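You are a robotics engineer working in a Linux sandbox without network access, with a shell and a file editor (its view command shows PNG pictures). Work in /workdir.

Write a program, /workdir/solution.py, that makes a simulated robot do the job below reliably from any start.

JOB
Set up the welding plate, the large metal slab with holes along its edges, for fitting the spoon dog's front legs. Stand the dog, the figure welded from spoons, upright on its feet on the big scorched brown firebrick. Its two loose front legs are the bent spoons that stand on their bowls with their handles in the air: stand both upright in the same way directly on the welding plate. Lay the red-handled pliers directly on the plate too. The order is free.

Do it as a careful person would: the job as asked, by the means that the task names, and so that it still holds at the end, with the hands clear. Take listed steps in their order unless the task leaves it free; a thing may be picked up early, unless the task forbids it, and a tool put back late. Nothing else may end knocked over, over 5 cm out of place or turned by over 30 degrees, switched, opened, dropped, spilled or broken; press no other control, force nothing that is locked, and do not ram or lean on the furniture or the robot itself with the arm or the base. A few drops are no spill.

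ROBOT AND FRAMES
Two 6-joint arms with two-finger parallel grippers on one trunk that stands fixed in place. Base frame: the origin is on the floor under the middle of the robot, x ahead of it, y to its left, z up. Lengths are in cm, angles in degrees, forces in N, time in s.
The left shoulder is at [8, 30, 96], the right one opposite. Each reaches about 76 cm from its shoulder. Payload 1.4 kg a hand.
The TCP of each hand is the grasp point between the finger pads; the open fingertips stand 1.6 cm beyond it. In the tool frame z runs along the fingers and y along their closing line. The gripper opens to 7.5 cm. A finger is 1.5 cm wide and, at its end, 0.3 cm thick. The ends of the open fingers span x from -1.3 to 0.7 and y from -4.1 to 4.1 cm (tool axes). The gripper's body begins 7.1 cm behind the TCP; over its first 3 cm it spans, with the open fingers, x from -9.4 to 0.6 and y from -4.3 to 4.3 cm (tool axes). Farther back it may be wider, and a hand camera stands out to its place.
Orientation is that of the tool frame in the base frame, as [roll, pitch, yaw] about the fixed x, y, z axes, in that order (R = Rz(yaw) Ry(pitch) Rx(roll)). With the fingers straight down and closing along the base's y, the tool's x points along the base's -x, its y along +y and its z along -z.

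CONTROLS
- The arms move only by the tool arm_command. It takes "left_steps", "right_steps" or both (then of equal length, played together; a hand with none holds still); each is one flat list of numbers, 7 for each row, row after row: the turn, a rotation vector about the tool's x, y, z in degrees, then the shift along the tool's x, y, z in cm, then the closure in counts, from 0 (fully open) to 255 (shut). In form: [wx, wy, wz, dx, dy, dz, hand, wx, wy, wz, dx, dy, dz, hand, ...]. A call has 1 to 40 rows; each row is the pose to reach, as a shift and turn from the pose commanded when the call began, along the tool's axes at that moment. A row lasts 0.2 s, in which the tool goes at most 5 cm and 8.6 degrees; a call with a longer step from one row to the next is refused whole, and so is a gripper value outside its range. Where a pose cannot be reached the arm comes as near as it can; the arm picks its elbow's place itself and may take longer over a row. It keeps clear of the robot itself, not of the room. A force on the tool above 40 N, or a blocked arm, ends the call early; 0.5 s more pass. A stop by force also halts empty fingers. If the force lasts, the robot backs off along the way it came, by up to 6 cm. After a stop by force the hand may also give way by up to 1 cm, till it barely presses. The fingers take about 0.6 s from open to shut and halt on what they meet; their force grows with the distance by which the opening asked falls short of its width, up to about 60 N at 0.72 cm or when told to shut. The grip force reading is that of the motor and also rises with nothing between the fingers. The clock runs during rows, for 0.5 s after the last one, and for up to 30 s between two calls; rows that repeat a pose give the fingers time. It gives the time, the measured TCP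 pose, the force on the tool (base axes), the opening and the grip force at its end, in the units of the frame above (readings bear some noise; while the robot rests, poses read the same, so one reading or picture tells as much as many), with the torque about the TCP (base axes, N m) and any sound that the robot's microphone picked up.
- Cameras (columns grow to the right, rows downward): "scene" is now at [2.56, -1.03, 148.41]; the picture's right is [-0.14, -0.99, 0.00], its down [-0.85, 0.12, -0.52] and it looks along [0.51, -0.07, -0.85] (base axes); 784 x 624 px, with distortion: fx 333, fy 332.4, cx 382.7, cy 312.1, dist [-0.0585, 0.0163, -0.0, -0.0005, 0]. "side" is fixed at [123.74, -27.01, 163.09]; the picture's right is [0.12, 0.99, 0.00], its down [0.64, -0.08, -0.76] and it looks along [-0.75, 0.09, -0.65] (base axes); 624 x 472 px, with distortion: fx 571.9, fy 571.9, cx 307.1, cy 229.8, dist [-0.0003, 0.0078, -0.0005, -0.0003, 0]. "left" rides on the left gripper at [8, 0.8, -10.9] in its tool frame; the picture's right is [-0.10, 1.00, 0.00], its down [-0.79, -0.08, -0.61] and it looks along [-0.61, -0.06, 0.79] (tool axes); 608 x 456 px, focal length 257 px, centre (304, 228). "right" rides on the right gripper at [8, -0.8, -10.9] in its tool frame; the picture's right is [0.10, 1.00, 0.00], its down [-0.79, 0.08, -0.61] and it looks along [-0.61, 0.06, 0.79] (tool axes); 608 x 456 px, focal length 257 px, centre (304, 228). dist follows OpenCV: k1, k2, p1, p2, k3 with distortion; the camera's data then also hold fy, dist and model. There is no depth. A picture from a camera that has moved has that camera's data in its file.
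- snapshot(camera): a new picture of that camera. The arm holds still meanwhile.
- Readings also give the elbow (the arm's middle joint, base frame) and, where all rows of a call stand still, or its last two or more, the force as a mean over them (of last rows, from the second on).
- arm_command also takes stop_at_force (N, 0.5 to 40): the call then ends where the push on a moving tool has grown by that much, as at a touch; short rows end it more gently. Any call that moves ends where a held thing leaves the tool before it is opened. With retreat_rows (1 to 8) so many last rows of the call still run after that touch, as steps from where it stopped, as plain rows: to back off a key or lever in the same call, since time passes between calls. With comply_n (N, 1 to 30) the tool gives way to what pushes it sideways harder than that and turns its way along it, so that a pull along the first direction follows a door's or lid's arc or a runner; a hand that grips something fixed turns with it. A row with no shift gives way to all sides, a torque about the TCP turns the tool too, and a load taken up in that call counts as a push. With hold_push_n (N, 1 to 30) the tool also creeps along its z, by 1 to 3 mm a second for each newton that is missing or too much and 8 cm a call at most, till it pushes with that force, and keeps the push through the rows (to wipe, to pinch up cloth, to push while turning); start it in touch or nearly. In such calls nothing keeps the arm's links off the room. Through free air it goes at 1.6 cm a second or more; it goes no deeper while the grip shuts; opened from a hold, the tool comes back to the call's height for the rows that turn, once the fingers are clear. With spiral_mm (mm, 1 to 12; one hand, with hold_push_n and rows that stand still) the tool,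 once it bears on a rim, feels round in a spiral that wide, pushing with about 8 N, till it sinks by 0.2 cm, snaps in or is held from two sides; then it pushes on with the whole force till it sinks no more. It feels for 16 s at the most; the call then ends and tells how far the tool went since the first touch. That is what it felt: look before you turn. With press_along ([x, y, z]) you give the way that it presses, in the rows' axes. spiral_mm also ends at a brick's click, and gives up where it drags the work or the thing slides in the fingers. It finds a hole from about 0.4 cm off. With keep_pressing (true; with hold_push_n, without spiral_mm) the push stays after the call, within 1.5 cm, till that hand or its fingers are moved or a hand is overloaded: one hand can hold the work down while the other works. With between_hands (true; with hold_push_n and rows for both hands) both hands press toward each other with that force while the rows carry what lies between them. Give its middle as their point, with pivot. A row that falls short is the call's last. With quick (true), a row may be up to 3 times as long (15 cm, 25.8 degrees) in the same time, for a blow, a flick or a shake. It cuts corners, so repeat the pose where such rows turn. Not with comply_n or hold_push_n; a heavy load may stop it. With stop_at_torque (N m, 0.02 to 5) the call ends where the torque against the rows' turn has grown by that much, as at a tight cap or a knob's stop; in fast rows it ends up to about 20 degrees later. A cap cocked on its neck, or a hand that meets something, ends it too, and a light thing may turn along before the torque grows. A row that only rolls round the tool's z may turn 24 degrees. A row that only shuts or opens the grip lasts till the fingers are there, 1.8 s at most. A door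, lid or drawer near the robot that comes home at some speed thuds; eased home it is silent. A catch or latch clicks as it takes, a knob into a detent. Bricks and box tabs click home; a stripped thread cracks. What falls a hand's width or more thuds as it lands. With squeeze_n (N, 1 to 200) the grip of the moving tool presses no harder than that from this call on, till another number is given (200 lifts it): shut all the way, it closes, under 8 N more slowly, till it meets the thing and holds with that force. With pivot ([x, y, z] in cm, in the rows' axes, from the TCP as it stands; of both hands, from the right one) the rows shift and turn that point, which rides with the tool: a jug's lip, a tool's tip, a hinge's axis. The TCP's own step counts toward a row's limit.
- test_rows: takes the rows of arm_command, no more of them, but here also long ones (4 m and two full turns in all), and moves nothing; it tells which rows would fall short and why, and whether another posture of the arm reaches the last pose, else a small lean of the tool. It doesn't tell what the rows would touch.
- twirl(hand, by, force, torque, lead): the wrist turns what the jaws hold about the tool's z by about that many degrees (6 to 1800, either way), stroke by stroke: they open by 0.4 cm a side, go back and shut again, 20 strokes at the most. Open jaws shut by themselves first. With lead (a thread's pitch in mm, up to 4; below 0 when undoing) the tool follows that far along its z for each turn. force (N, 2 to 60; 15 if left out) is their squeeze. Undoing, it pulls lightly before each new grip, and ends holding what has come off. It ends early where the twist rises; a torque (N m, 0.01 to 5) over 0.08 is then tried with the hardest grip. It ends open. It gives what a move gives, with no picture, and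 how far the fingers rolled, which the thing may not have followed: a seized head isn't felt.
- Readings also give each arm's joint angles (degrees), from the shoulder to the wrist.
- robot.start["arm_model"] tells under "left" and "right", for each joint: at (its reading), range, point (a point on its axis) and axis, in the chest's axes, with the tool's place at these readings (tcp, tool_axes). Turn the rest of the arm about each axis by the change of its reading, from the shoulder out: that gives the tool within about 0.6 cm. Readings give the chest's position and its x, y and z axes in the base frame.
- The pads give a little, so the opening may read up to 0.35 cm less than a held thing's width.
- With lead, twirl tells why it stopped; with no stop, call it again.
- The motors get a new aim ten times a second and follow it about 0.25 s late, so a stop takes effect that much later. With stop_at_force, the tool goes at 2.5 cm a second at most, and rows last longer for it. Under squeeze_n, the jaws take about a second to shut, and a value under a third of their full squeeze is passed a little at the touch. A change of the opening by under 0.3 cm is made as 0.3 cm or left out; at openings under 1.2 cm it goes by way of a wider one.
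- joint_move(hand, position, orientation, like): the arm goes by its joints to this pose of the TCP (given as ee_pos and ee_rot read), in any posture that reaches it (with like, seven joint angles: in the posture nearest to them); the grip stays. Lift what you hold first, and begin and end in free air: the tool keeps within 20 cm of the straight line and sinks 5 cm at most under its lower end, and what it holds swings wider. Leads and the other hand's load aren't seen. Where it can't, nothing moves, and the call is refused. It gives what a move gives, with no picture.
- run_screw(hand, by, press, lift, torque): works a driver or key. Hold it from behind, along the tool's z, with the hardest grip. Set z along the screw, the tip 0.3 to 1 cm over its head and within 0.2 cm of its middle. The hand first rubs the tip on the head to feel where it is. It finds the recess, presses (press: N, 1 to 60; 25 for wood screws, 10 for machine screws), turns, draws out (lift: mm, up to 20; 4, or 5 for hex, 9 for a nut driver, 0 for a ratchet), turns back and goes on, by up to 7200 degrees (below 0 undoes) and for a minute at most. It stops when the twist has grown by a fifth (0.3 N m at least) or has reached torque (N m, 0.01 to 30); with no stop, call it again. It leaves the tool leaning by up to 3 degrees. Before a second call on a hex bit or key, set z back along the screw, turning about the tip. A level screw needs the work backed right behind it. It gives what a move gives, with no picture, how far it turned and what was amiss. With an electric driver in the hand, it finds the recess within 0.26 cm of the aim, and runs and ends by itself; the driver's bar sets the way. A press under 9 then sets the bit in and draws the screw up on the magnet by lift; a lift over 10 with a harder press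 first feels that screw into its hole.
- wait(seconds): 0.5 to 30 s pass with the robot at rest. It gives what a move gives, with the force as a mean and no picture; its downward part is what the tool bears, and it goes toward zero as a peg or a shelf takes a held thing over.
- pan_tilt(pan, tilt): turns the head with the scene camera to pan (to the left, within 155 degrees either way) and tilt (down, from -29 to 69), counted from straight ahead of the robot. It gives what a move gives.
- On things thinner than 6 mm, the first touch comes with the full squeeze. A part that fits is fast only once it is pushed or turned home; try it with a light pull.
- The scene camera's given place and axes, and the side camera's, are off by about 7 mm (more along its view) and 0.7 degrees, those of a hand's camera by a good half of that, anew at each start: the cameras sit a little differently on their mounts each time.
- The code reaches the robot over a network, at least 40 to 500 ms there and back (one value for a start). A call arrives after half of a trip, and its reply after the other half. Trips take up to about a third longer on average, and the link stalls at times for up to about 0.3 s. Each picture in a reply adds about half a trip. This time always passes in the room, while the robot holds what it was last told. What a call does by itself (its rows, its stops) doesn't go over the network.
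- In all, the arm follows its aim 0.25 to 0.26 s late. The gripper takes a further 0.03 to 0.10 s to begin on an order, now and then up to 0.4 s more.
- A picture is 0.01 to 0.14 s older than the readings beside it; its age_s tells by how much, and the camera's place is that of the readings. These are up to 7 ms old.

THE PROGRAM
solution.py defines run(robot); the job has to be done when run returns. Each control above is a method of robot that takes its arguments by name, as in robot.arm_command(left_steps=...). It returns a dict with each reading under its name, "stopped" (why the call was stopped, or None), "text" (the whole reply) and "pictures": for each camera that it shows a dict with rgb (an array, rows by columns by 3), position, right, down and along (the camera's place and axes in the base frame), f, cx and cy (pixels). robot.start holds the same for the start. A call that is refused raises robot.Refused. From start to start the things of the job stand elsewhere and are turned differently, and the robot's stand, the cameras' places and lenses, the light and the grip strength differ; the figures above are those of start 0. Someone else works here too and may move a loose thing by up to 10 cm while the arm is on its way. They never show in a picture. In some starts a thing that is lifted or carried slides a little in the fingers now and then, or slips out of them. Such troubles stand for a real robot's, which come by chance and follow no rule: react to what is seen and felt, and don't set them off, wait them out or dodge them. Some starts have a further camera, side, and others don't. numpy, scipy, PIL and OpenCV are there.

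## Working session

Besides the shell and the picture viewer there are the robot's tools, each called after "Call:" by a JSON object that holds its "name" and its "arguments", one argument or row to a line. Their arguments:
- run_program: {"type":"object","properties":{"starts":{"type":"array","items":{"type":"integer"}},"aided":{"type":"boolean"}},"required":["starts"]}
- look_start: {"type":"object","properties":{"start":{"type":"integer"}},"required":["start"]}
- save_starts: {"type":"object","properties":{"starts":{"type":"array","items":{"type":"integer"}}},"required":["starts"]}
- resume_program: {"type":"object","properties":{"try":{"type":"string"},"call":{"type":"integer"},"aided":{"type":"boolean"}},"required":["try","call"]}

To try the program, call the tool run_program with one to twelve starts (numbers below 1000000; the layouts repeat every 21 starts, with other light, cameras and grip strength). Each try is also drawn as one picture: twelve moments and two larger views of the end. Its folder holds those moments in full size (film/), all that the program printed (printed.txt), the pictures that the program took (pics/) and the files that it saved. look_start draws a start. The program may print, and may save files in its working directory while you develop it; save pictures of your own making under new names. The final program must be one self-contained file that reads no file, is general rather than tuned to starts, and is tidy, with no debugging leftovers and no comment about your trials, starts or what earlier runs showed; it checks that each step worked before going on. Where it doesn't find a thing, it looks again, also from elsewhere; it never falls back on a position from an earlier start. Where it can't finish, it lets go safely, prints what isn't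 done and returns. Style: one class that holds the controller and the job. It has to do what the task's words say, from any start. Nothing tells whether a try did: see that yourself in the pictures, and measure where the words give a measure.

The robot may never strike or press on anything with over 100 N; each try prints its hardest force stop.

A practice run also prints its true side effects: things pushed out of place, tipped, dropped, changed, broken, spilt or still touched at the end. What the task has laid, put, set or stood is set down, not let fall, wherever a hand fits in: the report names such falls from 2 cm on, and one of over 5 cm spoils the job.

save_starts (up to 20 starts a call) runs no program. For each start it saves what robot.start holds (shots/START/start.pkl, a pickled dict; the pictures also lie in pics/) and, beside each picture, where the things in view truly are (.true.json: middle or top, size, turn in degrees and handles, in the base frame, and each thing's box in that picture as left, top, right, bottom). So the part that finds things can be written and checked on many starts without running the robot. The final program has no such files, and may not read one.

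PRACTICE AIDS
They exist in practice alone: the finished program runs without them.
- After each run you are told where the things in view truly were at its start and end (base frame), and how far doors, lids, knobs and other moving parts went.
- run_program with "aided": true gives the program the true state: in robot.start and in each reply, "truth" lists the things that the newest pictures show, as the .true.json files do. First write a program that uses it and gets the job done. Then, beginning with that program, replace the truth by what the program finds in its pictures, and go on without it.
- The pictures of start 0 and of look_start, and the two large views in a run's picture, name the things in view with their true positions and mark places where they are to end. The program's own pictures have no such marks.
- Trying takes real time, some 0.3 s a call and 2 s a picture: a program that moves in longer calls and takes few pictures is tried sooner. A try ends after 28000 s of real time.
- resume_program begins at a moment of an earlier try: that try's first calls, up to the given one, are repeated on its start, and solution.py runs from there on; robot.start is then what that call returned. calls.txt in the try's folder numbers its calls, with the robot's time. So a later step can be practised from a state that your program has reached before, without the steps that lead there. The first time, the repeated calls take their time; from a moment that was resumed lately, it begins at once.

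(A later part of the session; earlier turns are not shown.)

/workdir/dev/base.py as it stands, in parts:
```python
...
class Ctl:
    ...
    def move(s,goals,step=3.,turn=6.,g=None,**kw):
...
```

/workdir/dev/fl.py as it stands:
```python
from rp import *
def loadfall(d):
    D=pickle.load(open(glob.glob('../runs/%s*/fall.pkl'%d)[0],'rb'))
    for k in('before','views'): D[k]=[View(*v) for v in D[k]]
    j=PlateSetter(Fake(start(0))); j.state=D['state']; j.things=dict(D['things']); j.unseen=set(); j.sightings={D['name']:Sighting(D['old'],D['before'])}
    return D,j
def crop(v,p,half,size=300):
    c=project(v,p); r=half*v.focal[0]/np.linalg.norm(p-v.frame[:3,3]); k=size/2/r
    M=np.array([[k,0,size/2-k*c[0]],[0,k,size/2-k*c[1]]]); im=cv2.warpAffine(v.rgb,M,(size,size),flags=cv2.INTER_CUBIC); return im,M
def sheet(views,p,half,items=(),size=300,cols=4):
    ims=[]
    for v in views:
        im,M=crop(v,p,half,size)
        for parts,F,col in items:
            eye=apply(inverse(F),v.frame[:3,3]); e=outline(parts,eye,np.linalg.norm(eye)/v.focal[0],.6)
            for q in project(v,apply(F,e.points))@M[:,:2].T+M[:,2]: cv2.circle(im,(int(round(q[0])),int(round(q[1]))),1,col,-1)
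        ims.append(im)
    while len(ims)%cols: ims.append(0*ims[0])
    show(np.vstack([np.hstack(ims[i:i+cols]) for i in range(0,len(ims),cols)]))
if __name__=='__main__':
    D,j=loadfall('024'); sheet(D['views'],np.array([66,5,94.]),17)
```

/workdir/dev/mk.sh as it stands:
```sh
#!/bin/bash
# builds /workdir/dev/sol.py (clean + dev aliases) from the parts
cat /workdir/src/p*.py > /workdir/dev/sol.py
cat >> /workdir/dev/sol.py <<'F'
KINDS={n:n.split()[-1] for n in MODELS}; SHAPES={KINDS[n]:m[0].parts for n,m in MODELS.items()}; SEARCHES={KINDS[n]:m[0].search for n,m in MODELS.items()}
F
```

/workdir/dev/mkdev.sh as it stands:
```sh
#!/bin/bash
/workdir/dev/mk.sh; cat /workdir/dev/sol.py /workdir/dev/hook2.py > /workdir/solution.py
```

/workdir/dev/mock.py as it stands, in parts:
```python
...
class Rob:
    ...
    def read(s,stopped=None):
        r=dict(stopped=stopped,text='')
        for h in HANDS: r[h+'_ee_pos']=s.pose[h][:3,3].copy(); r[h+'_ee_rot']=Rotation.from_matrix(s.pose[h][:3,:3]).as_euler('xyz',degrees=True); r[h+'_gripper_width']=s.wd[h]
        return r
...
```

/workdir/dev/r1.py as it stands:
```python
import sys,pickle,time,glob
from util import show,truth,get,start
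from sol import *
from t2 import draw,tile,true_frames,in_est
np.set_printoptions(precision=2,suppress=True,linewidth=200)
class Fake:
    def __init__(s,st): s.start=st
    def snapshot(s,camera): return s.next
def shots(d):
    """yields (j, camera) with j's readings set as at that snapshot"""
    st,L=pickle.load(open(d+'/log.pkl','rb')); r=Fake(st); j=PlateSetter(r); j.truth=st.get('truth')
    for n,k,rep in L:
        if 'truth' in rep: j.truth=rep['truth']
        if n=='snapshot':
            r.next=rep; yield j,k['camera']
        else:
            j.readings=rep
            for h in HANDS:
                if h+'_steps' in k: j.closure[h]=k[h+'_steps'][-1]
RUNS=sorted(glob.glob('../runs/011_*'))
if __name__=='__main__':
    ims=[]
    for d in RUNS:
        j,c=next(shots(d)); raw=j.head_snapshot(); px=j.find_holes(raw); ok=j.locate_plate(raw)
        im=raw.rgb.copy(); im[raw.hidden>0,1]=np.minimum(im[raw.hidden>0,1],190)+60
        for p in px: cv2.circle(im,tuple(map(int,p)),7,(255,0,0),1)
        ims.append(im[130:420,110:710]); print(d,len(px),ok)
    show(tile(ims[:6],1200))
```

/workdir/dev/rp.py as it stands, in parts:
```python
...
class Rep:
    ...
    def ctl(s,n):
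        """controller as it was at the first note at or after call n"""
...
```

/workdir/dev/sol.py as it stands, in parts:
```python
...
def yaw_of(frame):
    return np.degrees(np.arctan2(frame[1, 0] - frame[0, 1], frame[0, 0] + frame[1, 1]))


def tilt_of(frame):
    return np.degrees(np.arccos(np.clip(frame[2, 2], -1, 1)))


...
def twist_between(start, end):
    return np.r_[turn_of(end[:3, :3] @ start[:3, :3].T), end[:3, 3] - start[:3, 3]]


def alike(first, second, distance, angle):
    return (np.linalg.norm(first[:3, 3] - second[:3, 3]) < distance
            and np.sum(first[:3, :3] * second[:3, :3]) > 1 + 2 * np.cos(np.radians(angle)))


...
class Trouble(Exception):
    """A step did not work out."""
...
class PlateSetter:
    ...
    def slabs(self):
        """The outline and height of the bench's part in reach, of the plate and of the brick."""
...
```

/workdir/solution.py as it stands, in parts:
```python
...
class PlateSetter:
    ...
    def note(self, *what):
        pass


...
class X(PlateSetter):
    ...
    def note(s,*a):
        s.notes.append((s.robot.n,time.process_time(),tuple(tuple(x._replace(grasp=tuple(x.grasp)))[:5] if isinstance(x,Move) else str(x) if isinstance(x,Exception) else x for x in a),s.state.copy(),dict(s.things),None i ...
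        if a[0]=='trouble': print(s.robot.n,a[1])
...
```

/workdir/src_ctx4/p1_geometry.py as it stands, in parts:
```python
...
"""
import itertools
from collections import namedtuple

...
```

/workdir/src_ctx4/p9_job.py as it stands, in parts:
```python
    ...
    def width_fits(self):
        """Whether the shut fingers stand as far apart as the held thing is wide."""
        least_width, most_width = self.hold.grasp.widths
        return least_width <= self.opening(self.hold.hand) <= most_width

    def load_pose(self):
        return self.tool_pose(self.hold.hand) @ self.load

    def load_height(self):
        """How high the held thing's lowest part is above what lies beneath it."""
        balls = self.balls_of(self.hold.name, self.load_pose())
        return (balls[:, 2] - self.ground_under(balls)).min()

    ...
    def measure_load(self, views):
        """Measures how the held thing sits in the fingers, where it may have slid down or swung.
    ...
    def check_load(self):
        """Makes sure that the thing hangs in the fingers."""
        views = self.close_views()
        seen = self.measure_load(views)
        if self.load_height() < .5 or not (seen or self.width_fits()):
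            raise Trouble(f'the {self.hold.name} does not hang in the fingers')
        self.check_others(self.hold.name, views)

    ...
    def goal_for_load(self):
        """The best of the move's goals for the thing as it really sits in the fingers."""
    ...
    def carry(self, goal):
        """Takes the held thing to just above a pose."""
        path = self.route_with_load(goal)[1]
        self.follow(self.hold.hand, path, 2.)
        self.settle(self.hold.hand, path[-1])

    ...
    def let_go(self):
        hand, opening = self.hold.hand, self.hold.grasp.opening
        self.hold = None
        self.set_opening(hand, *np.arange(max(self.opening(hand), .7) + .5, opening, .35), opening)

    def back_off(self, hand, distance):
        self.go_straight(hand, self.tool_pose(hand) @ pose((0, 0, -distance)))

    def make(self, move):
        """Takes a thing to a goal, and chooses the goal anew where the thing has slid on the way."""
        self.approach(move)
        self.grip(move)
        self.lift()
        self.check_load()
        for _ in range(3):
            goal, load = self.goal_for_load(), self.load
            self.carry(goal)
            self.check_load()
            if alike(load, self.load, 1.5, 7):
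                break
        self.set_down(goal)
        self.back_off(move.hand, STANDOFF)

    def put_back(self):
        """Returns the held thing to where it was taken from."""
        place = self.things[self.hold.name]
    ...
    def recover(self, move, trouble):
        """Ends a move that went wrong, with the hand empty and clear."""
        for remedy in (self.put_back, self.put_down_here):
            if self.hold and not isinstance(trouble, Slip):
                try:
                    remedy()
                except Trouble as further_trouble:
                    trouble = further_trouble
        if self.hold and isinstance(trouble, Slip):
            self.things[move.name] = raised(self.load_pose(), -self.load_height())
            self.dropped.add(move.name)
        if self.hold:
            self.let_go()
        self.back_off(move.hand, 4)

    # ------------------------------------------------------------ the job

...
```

```bash
cd /workdir; cp -r src src_ctx5; python3 - <<'E'
import re
p='src/p9_job.py'; s=open(p).read()
s=s.replace("""        if self.hold:
            self.let_go()
        self.back_off(move.hand, 4)
""","""        if self.hold:
            self.let_go()
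        with contextlib.suppress(Trouble):
            self.back_off(move.hand, 4)
""")
open(p,'w').write(s)
p='src/p1_geometry.py'; s=open(p).read()
s=s.replace("import itertools\n","import contextlib\nimport itertools\n")
open(p,'w').write(s)
E
cat > dev/mkfinal.py <<'E'
"""builds /workdir/solution.py without the dev notes"""
import glob,re,sys
s=''.join(open(f).read() for f in sorted(glob.glob('/workdir/src/p*.py')))
s=re.sub(r"    def note\(self, \*what\):\n        pass\n+","",s)
s=re.sub(r"^ *self\.note\(.*\)\n","",s,flags=re.M)
s=re.sub(r"\n\n\n+(    # -----)",r"\n\n\1",s)
s=re.sub(r"([^\n])\n(    # -----)",r"\1\n\n\2",s)
s=re.sub(r"([^\n])\n+(# -----)",r"\1\n\n\n\2",s)
assert 'note(' not in s
compile(s,'solution.py','exec')
open(sys.argv[1] if len(sys.argv)>1 else '/workdir/solution.py','w').write(s)
print(len(s.splitlines()),'lines')
E
python3 dev/mkfinal.py /tmp/final.py; python3 -m pyflakes /tmp/final.py 2>&1 | head; dev/mkdev.sh
```

```text
1556 lines
python3.13: No module named pyflakes
```

Call:
{"name": "run_program", "arguments": {
  "starts": [301,302,303,304,305]
}}

```text
start 301: the program ran to its end; ended at 520 s after 230 calls; force stops 0; side effects: none; picture: runs/027_start301/film.png
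truly, at the start (base frame, cm): spoon dog middle [58.6, -27.2, 96.2], turned -152.0 degrees; scorched firebrick middle [56.9, -8.2, 88.5], turned -90.0 degrees; bent spoon leg middle [50.5, 10.3, 91.1], turned 34.0 degrees; welding plate middle [53.8, -30.3, 86.0], turned -90.0 degrees; bent spoon leg middle [47.9, 21.7, 91.1], turned -80.0 degrees; pliers middle [58.2, 18.9, 85.8], turned -90.0 degrees; teaspoon middle [46.5, 36.0, 85.4], turned -90.0 degrees; teaspoon middle [54.9, 33.5, 85.4], turned -93.0 degrees; spoon handle middle [49.1, 47.5, 85.4], turned to 0.0 degrees (shut 0.0, open 90.0); teaspoon middle [59.7, 33.0, 85.4], turned -86.0 degrees; spoon handle middle [54.2, 46.5, 85.4], turned to 0.0 degrees (shut 0.0, open 90.0); earth clamp middle [41.3, 4.6, 86.2], turned -90.0 degrees; earth clamp lever middle [41.3, 5.0, 89.8], turned to -1.0 degrees (shut 0.0, open 22.0); top bench drawer middle [58.0, 25.2, 71.5], slid to 0.0 (shut 0.0, open 38.0); spoon handle middle [59.8, 46.5, 85.4], turned to 0.0 degrees (shut 0.0, open 90.0); steel shim middle [43.6, -6.0, 87.3], turned -98.0 degrees
truly, at the end (base frame, cm): spoon dog middle [60.9, -2.9, 99.1], turned -120.0 degrees; scorched firebrick middle [56.9, -8.2, 88.5], turned -90.0 degrees; bent spoon leg middle [62.6, -29.7, 93.1], turned 58.0 degrees; welding plate middle [53.8, -30.3, 86.0], turned -90.0 degrees; bent spoon leg middle [51.1, -39.0, 93.1], turned -119.0 degrees; pliers middle [42.1, -23.9, 87.8], turned -99.0 degrees; teaspoon middle [46.5, 36.0, 85.4], turned -90.0 degrees; spoon handle middle [49.1, 47.5, 85.4], turned to 0.0 degrees (shut 0.0, open 90.0); teaspoon middle [54.9, 33.5, 85.4], turned -93.0 degrees; spoon handle middle [54.2, 46.5, 85.4], turned to 0.0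 degrees (shut 0.0, open 90.0); white firebrick middle [58.9, -56.1, 88.4], turned -90.0 degrees; teaspoon middle [59.7, 33.0, 85.4], turned -86.0 degrees; spoon handle middle [59.8, 46.5, 85.4], turned to 0.0 degrees (shut 0.0, open 90.0); tablespoon middle [49.0, 58.4, 85.5], turned -89.0 degrees; tablespoon middle [54.6, 57.4, 85.5], turned -92.0 degrees; earth clamp lever middle [41.3, 5.0, 89.8], turned to -1.0 degrees (shut 0.0, open 22.0)
truly, parts that move: spoon handle turns from 0 (shut) to 90 (open) degrees: 0 at the start, 0 to 0 on the way, 0 at the end; spoon handle turns from 0 (shut) to 90 (open) degrees: 0 at the start, 0 to 0 on the way, 0 at the end; earth clamp lever turns from 0 (shut) to 22 (open) degrees: -1 at the start, -1 to -1 on the way, -1 at the end; top bench drawer slides from 0 (shut) to 380 (open) mm: 0 at the start, 0 to 0 on the way, 0 at the end; spoon handle turns from 0 (shut) to 90 (open) degrees: 0 at the start, 0 to 0 on the way, 0 at the end; torch trigger slides from 0 (shut) to 5 (open) mm: -0 at the start, -0 to -0 on the way, -0 at the end; spoon handle turns from 0 (shut) to 90 (open) degrees: 0 at the start, 0 to 0 on the way, 0 at the end

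start 302: the program ran to its end; ended at 401 s after 190 calls; force stops 0; side effects: none; picture: runs/027_start302/film.png
truly, at the start (base frame, cm): spoon dog middle [58.6, -27.2, 96.2], turned -152.0 degrees; scorched firebrick middle [56.9, -8.2, 88.5], turned -90.0 degrees; bent spoon leg middle [49.9, 13.6, 91.1], turned -5.0 degrees; welding plate middle [53.8, -30.3, 86.0], turned -90.0 degrees; bent spoon leg middle [49.8, 21.6, 91.1], turned -151.0 degrees; pliers middle [58.2, 18.9, 85.8], turned -90.0 degrees; teaspoon middle [46.5, 36.0, 85.4], turned -90.0 degrees; teaspoon middle [54.9, 33.5, 85.4], turned -93.0 degrees; spoon handle middle [49.1, 47.5, 85.4], turned to 0.0 degrees (shut 0.0, open 90.0); teaspoon middle [59.7, 33.0, 85.4], turned -86.0 degrees; spoon handle middle [54.2, 46.5, 85.4], turned to 0.0 degrees (shut 0.0, open 90.0); earth clamp middle [41.3, 4.6, 86.2], turned -90.0 degrees; earth clamp lever middle [41.3, 5.0, 89.8], turned to -1.0 degrees (shut 0.0, open 22.0); top bench drawer middle [58.0, 25.2, 71.5], slid to 0.0 (shut 0.0, open 38.0); spoon handle middle [59.8, 46.5, 85.4], turned to 0.0 degrees (shut 0.0, open 90.0); steel shim middle [43.6, -6.0, 87.3], turned -98.0 degrees
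truly, at the end (base frame, cm): spoon dog middle [59.5, -4.3, 99.1], turned -106.0 degrees; scorched firebrick middle [56.9, -8.2, 88.5], turned -90.0 degrees; bent spoon leg middle [45.3, -45.3, 93.1], turned -40.0 degrees; welding plate middle [53.8, -30.3, 86.0], turned -90.0 degrees; bent spoon leg middle [55.4, -36.4, 93.1], turned -119.0 degrees; pliers middle [42.4, -23.7, 87.8], turned -95.0 degrees; teaspoon middle [46.5, 36.0, 85.4], turned -90.0 degrees; spoon handle middle [49.1, 47.5, 85.4], turned to 0.0 degrees (shut 0.0, open 90.0); teaspoon middle [54.9, 33.5, 85.4], turned -93.0 degrees; spoon handle middle [54.2, 46.5, 85.4], turned to 0.0 degrees (shut 0.0, open 90.0); white firebrick middle [58.9, -56.1, 88.4], turned -90.0 degrees; teaspoon middle [59.7, 33.0, 85.4], turned -86.0 degrees; tablespoon middle [49.0, 58.4, 85.5], turned -89.0 degrees; spoon handle middle [59.8, 46.5, 85.4], turned to 0.0 degrees (shut 0.0, open 90.0); tablespoon middle [54.6, 57.4, 85.5], turned -92.0 degrees; earth clamp lever middle [41.3, 5.0, 89.8], turned to -1.0 degrees (shut 0.0, open 22.0)
truly, parts that move: spoon handle turns from 0 (shut) to 90 (open) degrees: 0 at the start, 0 to 0 on the way, 0 at the end; spoon handle turns from 0 (shut) to 90 (open) degrees: 0 at the start, 0 to 0 on the way, 0 at the end; earth clamp lever turns from 0 (shut) to 22 (open) degrees: -1 at the start, -1.1 to -1 on the way, -1 at the end; top bench drawer slides from 0 (shut) to 380 (open) mm: 0 at the start, 0 to 0 on the way, 0 at the end; spoon handle turns from 0 (shut) to 90 (open) degrees: 0 at the start, 0 to 0 on the way, 0 at the end; torch trigger slides from 0 (shut) to 5 (open) mm: -0 at the start, -0 to -0 on the way, -0 at the end; spoon handle turns from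 0 (shut) to 90 (open) degrees: 0 at the start, 0 to 0 on the way, 0 at the end

start 303: the program ran to its end; ended at 406 s after 190 calls; force stops 0; side effects: none; picture: runs/027_start303/film.png
truly, at the start (base frame, cm): spoon dog middle [53.6, -22.2, 96.2], turned -152.0 degrees; scorched firebrick middle [51.9, -3.2, 88.5], turned -90.0 degrees; bent spoon leg middle [45.0, 17.2, 91.1], turned -26.0 degrees; welding plate middle [48.8, -25.3, 86.0], turned -90.0 degrees; bent spoon leg middle [42.9, 26.7, 91.1], turned -80.0 degrees; pliers middle [53.2, 23.9, 85.8], turned -90.0 degrees; teaspoon middle [41.5, 41.0, 85.4], turned -90.0 degrees; earth clamp middle [36.3, 9.6, 86.2], turned -90.0 degrees; earth clamp lever middle [36.3, 10.0, 89.8], turned to -1.0 degrees (shut 0.0, open 22.0); teaspoon middle [49.9, 38.5, 85.4], turned -93.0 degrees; steel shim middle [38.6, -1.0, 87.3], turned -98.0 degrees; teaspoon middle [54.7, 38.0, 85.4], turned -86.0 degrees; spoon handle offcut middle [40.4, -0.5, 87.5], turned -112.0 degrees; spoon handle middle [44.1, 52.5, 85.4], turned to 0.0 degrees (shut 0.0, open 90.0); top bench drawer middle [53.0, 30.2, 71.5], slid to 0.0 (shut 0.0, open 38.0); spoon handle middle [49.2, 51.5, 85.4], turned to 0.0 degrees (shut 0.0, open 90.0)
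truly, at the end (base frame, cm): spoon dog middle [55.2, 0.7, 99.1], turned -109.0 degrees; scorched firebrick middle [51.9, -3.2, 88.5], turned -90.0 degrees; bent spoon leg middle [38.8, -43.7, 93.1], turned -72.0 degrees; welding plate middle [48.8, -25.3, 86.0], turned -90.0 degrees; bent spoon leg middle [56.8, -33.7, 93.1], turned -102.0 degrees; pliers middle [38.5, -19.4, 87.8], turned -98.0 degrees; teaspoon middle [41.5, 41.0, 85.4], turned -90.0 degrees; teaspoon middle [49.9, 38.5, 85.4], turned -93.0 degrees; white firebrick middle [53.9, -51.1, 88.4], turned -90.0 degrees; spoon handle middle [44.1, 52.5, 85.4], turned to 0.0 degrees (shut 0.0, open 90.0); teaspoon middle [54.7, 38.0, 85.4], turned -86.0 degrees; spoon handle middle [49.2, 51.5, 85.4], turned to 0.0 degrees (shut 0.0, open 90.0); earth clamp lever middle [36.3, 10.0, 89.8], turned to -1.0 degrees (shut 0.0, open 22.0); spoon handle middle [54.8, 51.5, 85.4], turned to 0.0 degrees (shut 0.0, open 90.0); earth clamp middle [36.3, 9.6, 86.2], turned -90.0 degrees; torch trigger middle [64.6, 39.7, 86.4], slid to -0.0 (shut 0.0, open 0.5)
truly, parts that move: earth clamp lever turns from 0 (shut) to 22 (open) degrees: -1 at the start, -1.1 to -1 on the way, -1 at the end; spoon handle turns from 0 (shut) to 90 (open) degrees: 0 at the start, 0 to 0 on the way, 0 at the end; top bench drawer slides from 0 (shut) to 380 (open) mm: 0 at the start, 0 to 0 on the way, 0 at the end; spoon handle turns from 0 (shut) to 90 (open) degrees: 0 at the start, 0 to 0 on the way, 0 at the end; spoon handle turns from 0 (shut) to 90 (open) degrees: 0 at the start, 0 to 0 on the way, 0 at the end; torch trigger slides from 0 (shut) to 5 (open) mm: -0 at the start, -0 to -0 on the way, -0 at the end; spoon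 handle turns from 0 (shut) to 90 (open) degrees: 0 at the start, 0 to 0 on the way, 0 at the end

start 304: the program ran to its end; ended at 449 s after 230 calls; force stops 0; side effects: none; picture: runs/027_start304/film.png
truly, at the start (base frame, cm): spoon dog middle [53.6, -27.2, 96.2], turned -152.0 degrees; scorched firebrick middle [51.9, -8.2, 88.5], turned -90.0 degrees; bent spoon leg middle [47.6, 14.5, 91.1], turned -110.0 degrees; welding plate middle [48.8, -30.3, 86.0], turned -90.0 degrees; bent spoon leg middle [42.4, 24.2, 91.1], turned -30.0 degrees; pliers middle [53.2, 18.9, 85.8], turned -90.0 degrees; teaspoon middle [41.5, 36.0, 85.4], turned -90.0 degrees; teaspoon middle [49.9, 33.5, 85.4], turned -93.0 degrees; steel shim middle [38.6, -6.0, 87.3], turned -98.0 degrees; spoon handle offcut middle [40.4, -5.5, 87.5], turned -112.0 degrees; spoon handle middle [44.1, 47.5, 85.4], turned to 0.0 degrees (shut 0.0, open 90.0); teaspoon middle [54.7, 33.0, 85.4], turned -86.0 degrees; spoon handle middle [49.2, 46.5, 85.4], turned to 0.0 degrees (shut 0.0, open 90.0); earth clamp middle [36.3, 4.6, 86.2], turned -90.0 degrees; earth clamp lever middle [36.3, 5.0, 89.8], turned to -1.0 degrees (shut 0.0, open 22.0); top bench drawer middle [53.0, 25.2, 71.5], slid to 0.0 (shut 0.0, open 38.0)
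truly, at the end (base frame, cm): spoon dog middle [54.9, -3.2, 99.1], turned -108.0 degrees; scorched firebrick middle [51.9, -8.2, 88.5], turned -90.0 degrees; bent spoon leg middle [57.6, -32.8, 93.1], turned -118.0 degrees; welding plate middle [48.8, -30.3, 86.0], turned -90.0 degrees; bent spoon leg middle [47.1, -41.6, 93.1], turned -59.0 degrees; pliers middle [39.5, -24.3, 87.8], turned -89.0 degrees; teaspoon middle [41.5, 36.0, 85.4], turned -90.0 degrees; spoon handle middle [44.1, 47.5, 85.4], turned to 0.0 degrees (shut 0.0, open 90.0); teaspoon middle [49.9, 33.5, 85.4], turned -93.0 degrees; spoon handle middle [49.2, 46.5, 85.4], turned to 0.0 degrees (shut 0.0, open 90.0); white firebrick middle [53.9, -56.1, 88.4], turned -90.0 degrees; teaspoon middle [54.7, 33.0, 85.4], turned -86.0 degrees; spoon handle middle [54.8, 46.5, 85.4], turned to 0.0 degrees (shut 0.0, open 90.0); tablespoon middle [44.0, 58.4, 85.5], turned -89.0 degrees; tablespoon middle [49.6, 57.4, 85.5], turned -92.0 degrees; torch trigger middle [64.6, 34.7, 86.4], slid to -0.0 (shut 0.0, open 0.5)
truly, parts that move: spoon handle turns from 0 (shut) to 90 (open) degrees: 0 at the start, 0 to 0 on the way, 0 at the end; spoon handle turns from 0 (shut) to 90 (open) degrees: 0 at the start, 0 to 0 on the way, 0 at the end; earth clamp lever turns from 0 (shut) to 22 (open) degrees: -1 at the start, -1.1 to -1 on the way, -1 at the end; top bench drawer slides from 0 (shut) to 380 (open) mm: 0 at the start, 0 to 0 on the way, 0 at the end; spoon handle turns from 0 (shut) to 90 (open) degrees: 0 at the start, 0 to 0 on the way, 0 at the end; torch trigger slides from 0 (shut) to 5 (open) mm: -0 at the start, -0 to -0 on the way, -0 at the end

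start 305: the program ran to its end; ended at 595 s after 262 calls; force stops 0; side effects: none; picture: runs/027_start305/film.png
truly, at the start (base frame, cm): spoon dog middle [63.6, -22.2, 96.2], turned -152.0 degrees; scorched firebrick middle [61.9, -3.2, 88.5], turned -90.0 degrees; bent spoon leg middle [54.9, 16.8, 91.1], turned 36.0 degrees; welding plate middle [58.8, -25.3, 86.0], turned -90.0 degrees; bent spoon leg middle [54.9, 25.4, 91.1], turned 165.0 degrees; pliers middle [63.2, 23.9, 85.8], turned -90.0 degrees; teaspoon middle [51.5, 41.0, 85.4], turned -90.0 degrees; earth clamp middle [46.3, 9.6, 86.2], turned -90.0 degrees; earth clamp lever middle [46.3, 10.0, 89.8], turned to -1.0 degrees (shut 0.0, open 22.0); teaspoon middle [59.9, 38.5, 85.4], turned -93.0 degrees; teaspoon middle [64.7, 38.0, 85.4], turned -86.0 degrees; spoon handle middle [54.1, 52.5, 85.4], turned to 0.0 degrees (shut 0.0, open 90.0); top bench drawer middle [63.0, 30.2, 71.5], slid to 0.0 (shut 0.0, open 38.0); spoon handle middle [59.2, 51.5, 85.4], turned to 0.0 degrees (shut 0.0, open 90.0); steel shim middle [48.6, -1.0, 87.3], turned -98.0 degrees; spoon handle offcut middle [50.4, -0.5, 87.5], turned -112.0 degrees
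truly, at the end (base frame, cm): spoon dog middle [64.4, 1.2, 99.1], turned -107.0 degrees; scorched firebrick middle [61.9, -3.2, 88.5], turned -90.0 degrees; bent spoon leg middle [65.3, -24.5, 93.1], turned 72.0 degrees; welding plate middle [58.8, -25.3, 86.0], turned -90.0 degrees; bent spoon leg middle [54.8, -35.3, 93.1], turned 61.0 degrees; pliers middle [48.1, -19.3, 87.8], turned -97.0 degrees; teaspoon middle [51.5, 41.0, 85.4], turned -90.0 degrees; spoon handle middle [54.1, 52.5, 85.4], turned to 0.0 degrees (shut 0.0, open 90.0); white firebrick middle [63.9, -51.1, 88.4], turned -90.0 degrees; teaspoon middle [59.9, 38.5, 85.4], turned -93.0 degrees; earth clamp lever middle [46.3, 10.0, 89.8], turned to -1.0 degrees (shut 0.0, open 22.0); spoon handle middle [59.2, 51.5, 85.4], turned to 0.0 degrees (shut 0.0, open 90.0); earth clamp middle [46.3, 9.5, 86.2], turned -90.0 degrees; teaspoon middle [64.7, 38.0, 85.4], turned -86.0 degrees; tablespoon middle [54.0, 63.4, 85.5], turned -89.0 degrees; spoon handle middle [64.8, 51.5, 85.4], turned to 0.0 degrees (shut 0.0, open 90.0)
truly, parts that move: earth clamp lever turns from 0 (shut) to 22 (open) degrees: -1 at the start, -1.1 to -1 on the way, -1 at the end; spoon handle turns from 0 (shut) to 90 (open) degrees: 0 at the start, 0 to 0 on the way, 0 at the end; top bench drawer slides from 0 (shut) to 380 (open) mm: 0 at the start, 0 to 0 on the way, 0 at the end; spoon handle turns from 0 (shut) to 90 (open) degrees: 0 at the start, 0 to 0 on the way, 0 at the end; spoon handle turns from 0 (shut) to 90 (open) degrees: 0 at the start, 0 to 0 on the way, 0 at the end; torch trigger slides from 0 (shut) to 5 (open) mm: -0 at the start, -0 to -0 on the way, -0 at the end; spoon handle turns from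 0 (shut) to 90 (open) degrees: 0 at the start, 0 to 0 on the way, 0 at the end
136 the second leg does not hang in the fingers
```

```bash
cd /workdir/dev; export OMP_NUM_THREADS=1 OPENBLAS_NUM_THREADS=1; python3 an.py 305 301 304
```

```text
../runs/027_start305 262 cpu 243
17 dogR 1.7 az-59 l62 w0.0 (57,-25)>(62,-5): near 0.29 ; w0.18 ; load 0.26 ; g1.0(62,-5); load 0.28 ; dn4 -0.2; land ; rel ;
52 firL 8.1 az63 l45 w0.0 (55,24)>(49,-13): near 0.36 ; w0.13 ; load 0.36 ; g4.4(47,-13); load 0.34 ; dn4 0.3; land ; rel ; [dog 0.21 ]
85 firR 0.9 az-19 l36 w0.0 (47,-13)>(52,-39): near 0.49 ; w0.13 ; load 0.44 ; g0.4(53,-36); load 0.44 ; o[sec 0.20>0.11] dn6 0.0; land ; rel ; [dog 0.19 ]
117 secL 3.6 az-50 l55 w0.0 (54,15)>(49,-15): near 0.38 ; w0.13 ; load 0.38 ; g3.1(49,-15); load 0.39 ; !!136 the second leg does not hang in the fingers dn8 -0.6; land ; rel ; [dog 0.17 ]
156 secL 4.6 az-49 l55 w0.0 (54,15)>(49,-17): near 0.37 ; w0.13 ; load 0.37 ; g4.1(49,-15); load 0.41 ; dn7 -0.2; land ; rel ; [bri 0.23 ] [dog 0.16 ]
190 secR 1.1 az-41 l45 w0.0 (48,-15)>(64,-26): near 0.46 ; w0.13 ; load 0.47 ; g0.4(64,-26); load 0.50 ; dn6 -0.2; land ; rel ; [bri 0.22 ] [dog 0.17 ]
224 pliL 2.6 az-61 l46 w0.8 (64,22)>(49,-20): near 0.48 ; dn6 0.5; w1.36 ; load 0.27 ; g1.6(47,-20); load 0.15 ; dn4 0.3; land ; rel ; [bri 0.22 ] [dog 0.17 ]
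../runs/027_start301 230 cpu 222
 [sec 0.23 ]
17 dogR 1.4 az-57 l55 w0.0 (53,-29)>(58,-8): near 0.29 ; w0.17 ; load 0.27 ; g0.8(58,-8); load 0.23 ; dn5 -0.2; land ; rel ; [dog 0.20 ]
53 firL 4.0 az0 l55 w0.0 (47,22)>(45,-17): near 0.38 ; w0.12 ; load 0.31 ; g3.5(45,-19); load 0.36 ; dn6 0.2; land ; rel ;
87 firR 0.9 az-43 l36 w0.0 (44,-19)>(46,-42): near 0.50 ; w0.14 ; load 0.49 ; g0.4(52,-38); load 0.46 ; dn6 0.2; land ; rel ;
122 secL 3.4 az-47 l55 w0.0 (49,10)>(45,-19): near 0.38 ; w0.12 ; load 0.39 ; g2.9(45,-19); load 0.36 ; dn7 -0.2; land ; rel ;
158 secR 1.1 az-41 l45 w0.0 (44,-19)>(62,-29): near 0.47 ; w0.12 ; load 0.44 ; g0.4(62,-29); load 0.47 ; dn6 0.0; land ; rel ;
192 pliL 2.5 az-69 l43 w0.8 (58,19)>(44,-23): near 0.50 ; dn6 0.1; w1.30 ; load 0.38 ; g1.8(43,-23); load 0.15 ; dn4 0.2; land ; rel ;
../runs/027_start304 230 cpu 219
17 dogR 1.4 az-55 l48 w0.0 (49,-29)>(53,-8): near 0.29 ; w0.19 ; load 0.30 ; g0.8(53,-8); load 0.30 ; dn6 -0.2; land ; rel ; [dog 0.20 ]
54 firL 5.2 az48 l36 w0.0 (42,24)>(43,7): near 0.43 ; w0.14 ; load 0.36 ; g4.4(43,9); load 0.28 ; dn6 0.0; land ; rel ; [dog 0.21 ] [fir 0.23 ]
88 firR 2.0 az24 l55 w0.0 (42,9)>(47,-41): near 0.32 ; w0.12 ; load 0.24 ; g1.3(47,-41); load 0.35 ; dn6 -0.1; land ; rel ; [dog 0.20 ]
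121 secL 3.5 az-26 l55 w0.0 (47,15)>(41,-19): near 0.27 ; w0.12 ; load 0.26 ; g2.9(41,-19); load 0.40 ; dn8 -0.3; land ; rel ; [bri 0.22 ] [dog 0.19 ]
156 secR 0.9 az-43 l36 w0.0 (40,-19)>(58,-32): near 0.45 ; w0.12 ; load 0.47 ; g0.4(58,-32); load 0.42 ; dn5 -0.1; land ; rel ; [bri 0.25 ] [dog 0.19 ]
190 pliL 2.5 az-83 l41 w0.8 (54,19)>(41,-23): near 0.48 ; dn6 0.1; w1.34 ; load 0.32 ; g1.6(40,-23); load 0.17 ; dn7 -0.1; land ; rel ; [bri 0.24 ] [dog 0.21 ]
```

View /workdir/runs/027_start305/film.png

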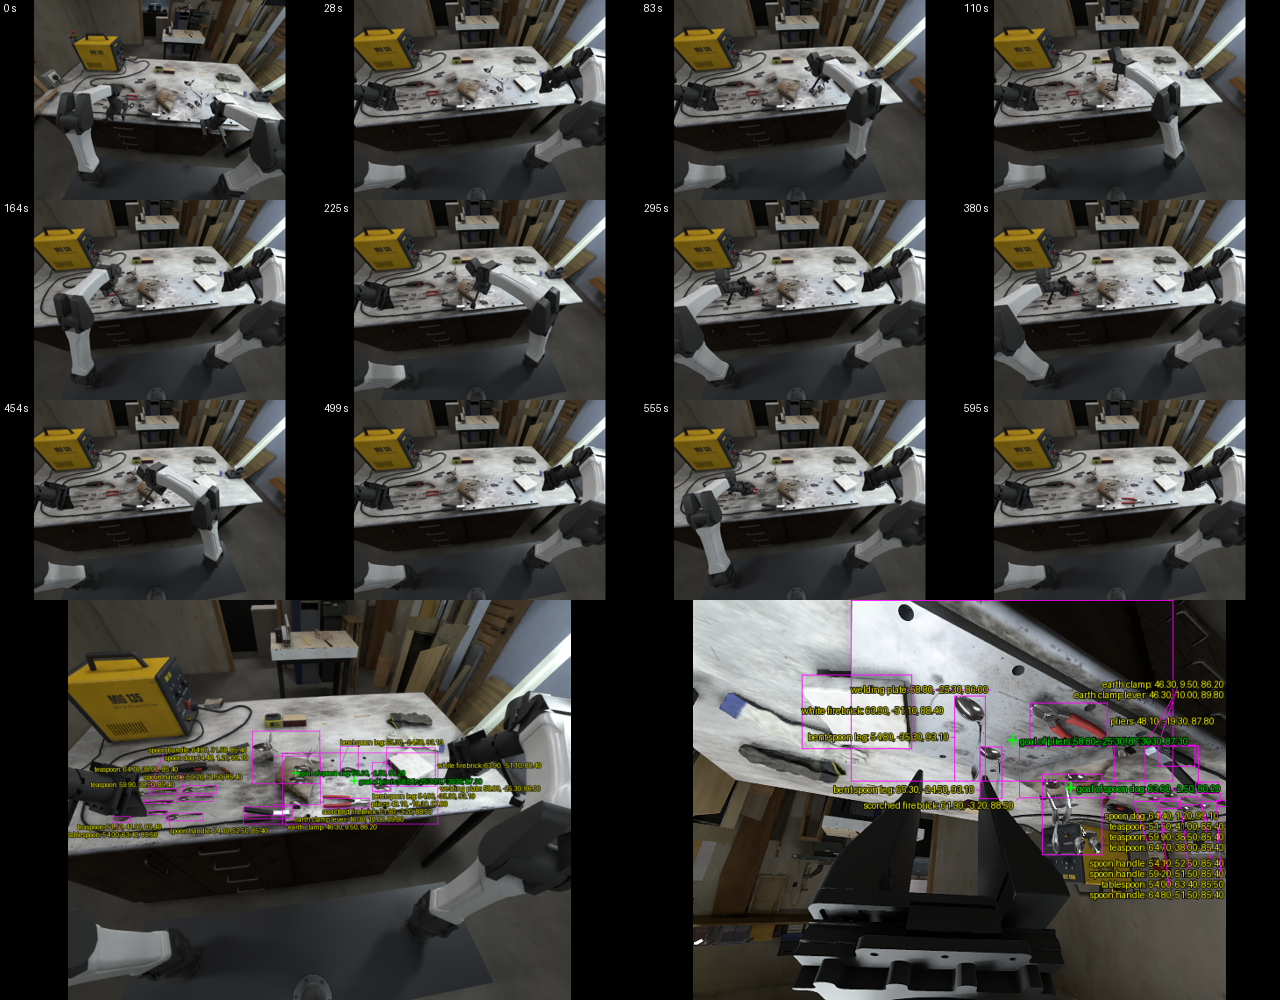

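```bash
cd /workdir/dev; export OMP_NUM_THREADS=1 OPENBLAS_NUM_THREADS=1; python3 - <<'E'
from rp import *
np.set_printoptions(precision=2,suppress=True,linewidth=200)
R=Rep('305')
for x in R.N:
    if 122<=x[0]<=150 and x[2][0] in('gripped','load','goal','landed','trouble','down'):
        a=x[2]; F=a[-1]
        print(x[0],a[0],*( (F[:3,3],round(tilt_of(F),1),round(yaw_of(F))) if isinstance(F,np.ndarray) and F.shape==(4,4) else (F,)))
for n in range(124,140):
    name,k,rep=R.L[n-1]
    if name!='snapshot': print(n,len(k.get('left_steps',[]))//7,rep['left_ee_pos'],rep['left_ee_rot'],rep['left_gripper_width'],rep['left_contact_force'],rep['stopped'])
    else: print(n,k)
j=R.ctl(136); print(j.slabs())
E
```

```text
125 gripped [54.33 15.63 84.81] 0.0 34
130 load [53.55 15.79 87.63] 0.8 34
130 goal [ 49.   -15.    86.75] 0.0 40
136 load [ 48.4  -13.74  86.65] 0.3 41
136 trouble the second leg does not hang in the fingers
149 down [ 0.87  0.75  0.35 -0.13 -0.48 -0.49 -0.52 -0.57]
150 landed [54.76 15.67 84.23] 0.8 34
124 2 [57.27, 17.95, 94.18] [162.9, 53.6, 111.4] 3.9 [-3.0, 0.0, -1.3] None
125 8 [57.38, 17.95, 94.25] [163.1, 53.7, 111.9] 0.13 [-3.5, 0.0, 0.9] None
126 6 [56.23, 18.17, 96.45] [165.5, 53.0, 113.9] 0.13 [0.9, 0.4, -2.6] None
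127 2 [56.36, 18.17, 97.24] [163.9, 53.5, 112.7] 0.13 [-0.3, -0.6, -2.2] None
128 {'camera': 'left'}
129 {'camera': 'right'}
130 {'camera': 'scene'}
131 23 [51.39, -11.56, 99.03] [165.5, 52.2, 119.4] 0.13 [2.0, -2.4, 0.5] None
132 2 [51.63, -11.74, 98.7] [165.0, 53.2, 119.2] 0.13 [-2.6, 2.4, -2.0] None
133 2 [51.52, -11.72, 98.76] [164.9, 53.1, 119.5] 0.13 [3.2, -2.0, -1.2] None
134 {'camera': 'left'}
135 {'camera': 'right'}
136 {'camera': 'scene'}
137 24 [56.15, 17.7, 99.47] [166.0, 52.2, 114.3] 0.06 [-0.7, 0.4, 1.1] None
138 2 [56.13, 17.62, 99.54] [165.8, 52.7, 113.5] 0.06 [-0.5, -0.1, -1.1] None
139 2 [56.15, 17.74, 99.58] [166.0, 52.9, 113.6] 0.06 [0.3, -1.0, -0.5] None
{'bench': (array([[ 39.63, -65.  ],
       [ 80.  , -65.  ],
       [ 80.  ,  52.  ],
       [ 39.63,  52.  ]]), np.float64(84.5410151700621)), 'plate': (array([[ 73.68,   1.94],
       [ 42.79,   2.56],
       [ 41.63, -54.83],
       [ 72.52, -55.45]]), np.float64(86.5410151700621)), 'brick': (array([[ 73.77,  -0.07],
       [ 60.61,   5.1 ],
       [ 49.1 ,  -5.99],
       [ 68.09, -13.72]]), np.float64(89.86506463636007))}
```

```bash
cd /workdir; python3 - <<'E'
p='src/p9_job.py'; s=open(p).read()
s=s.replace("""        seen = self.measure_load(views)
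        if self.load_height() < .5 or not (seen or self.width_fits()):
""","""        if not (self.measure_load(views) or self.width_fits()):
""")
s=s.replace('''and chooses the goal anew where the thing has slid on the way."""''','''and chooses the goal anew where it has swung or slid aside on the way."""''')
s=s.replace("""        self.check_load()
        for _ in range(3):
            goal, load = self.goal_for_load(), self.load
            self.carry(goal)
            self.check_load()
            if alike(load, self.load, 1.5, 7):
                break
""","""        self.check_load()
        if self.load_height() < .5:
            raise Trouble(f'the {move.name} has not come off the ground')
        for _ in range(3):
            goal = self.goal_for_load()
            self.carry(goal)
            expected = self.load_pose()
            self.check_load()
            slide = twist_between(expected, self.load_pose())
            if np.linalg.norm(slide[:3]) < 7 and np.linalg.norm(slide[3:5]) < 1.5:
                break
""")
open(p,'w').write(s)
E
dev/mk.sh
cd dev; export OMP_NUM_THREADS=1 OPENBLAS_NUM_THREADS=1; python3 - <<'E'
from fl import *
D,j=loadfall('026'); print(D['P'][:3,3],[t for t in D['truth'] if 'leg' in t['name']]); sheet(D['views'],np.array([57,17,86.]),13)
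E
grep -n "def show" -A6 util.py
```

```text
[53.73 16.27 84.79] [{'name': 'bent spoon leg', 'centre': [58.3, 17.3, 87.6], 'size': [7.7, 4.1, 12.1], 'yaw': 65.0, 'tilt': 87, 'foot_top_z': [84.1, 91.1]}, {'name': 'bent spoon leg', 'centre': [50.7, 30.4, 91.1], 'size': [7.7, 4.1, 12.1], 'yaw': -4.0, 'tilt': 0, 'foot_top_z': [85.0, 97.1]}]
19:def show(im,name='v'): cv2.imwrite(f'/workdir/dev/{name}.png',np.ascontiguousarray(im[...,::-1] if im.ndim==3 else im))
20-from scipy.optimize import least_squares
21-import copy
22-HOLES=np.array([[x,y,0] for x in(-13.95,13.95) for y in(20.76,6.62,-7.82,-23.25)])
23-def moved(cam,v,pivot=None):
24-    c=copy.copy(cam); Q=fromrv(v[:3]); c.R=cam.R@Q.T
25-    c.o=(cam.o if pivot is None else pivot+Q@(cam.o-pivot))+v[3:]; return c
```

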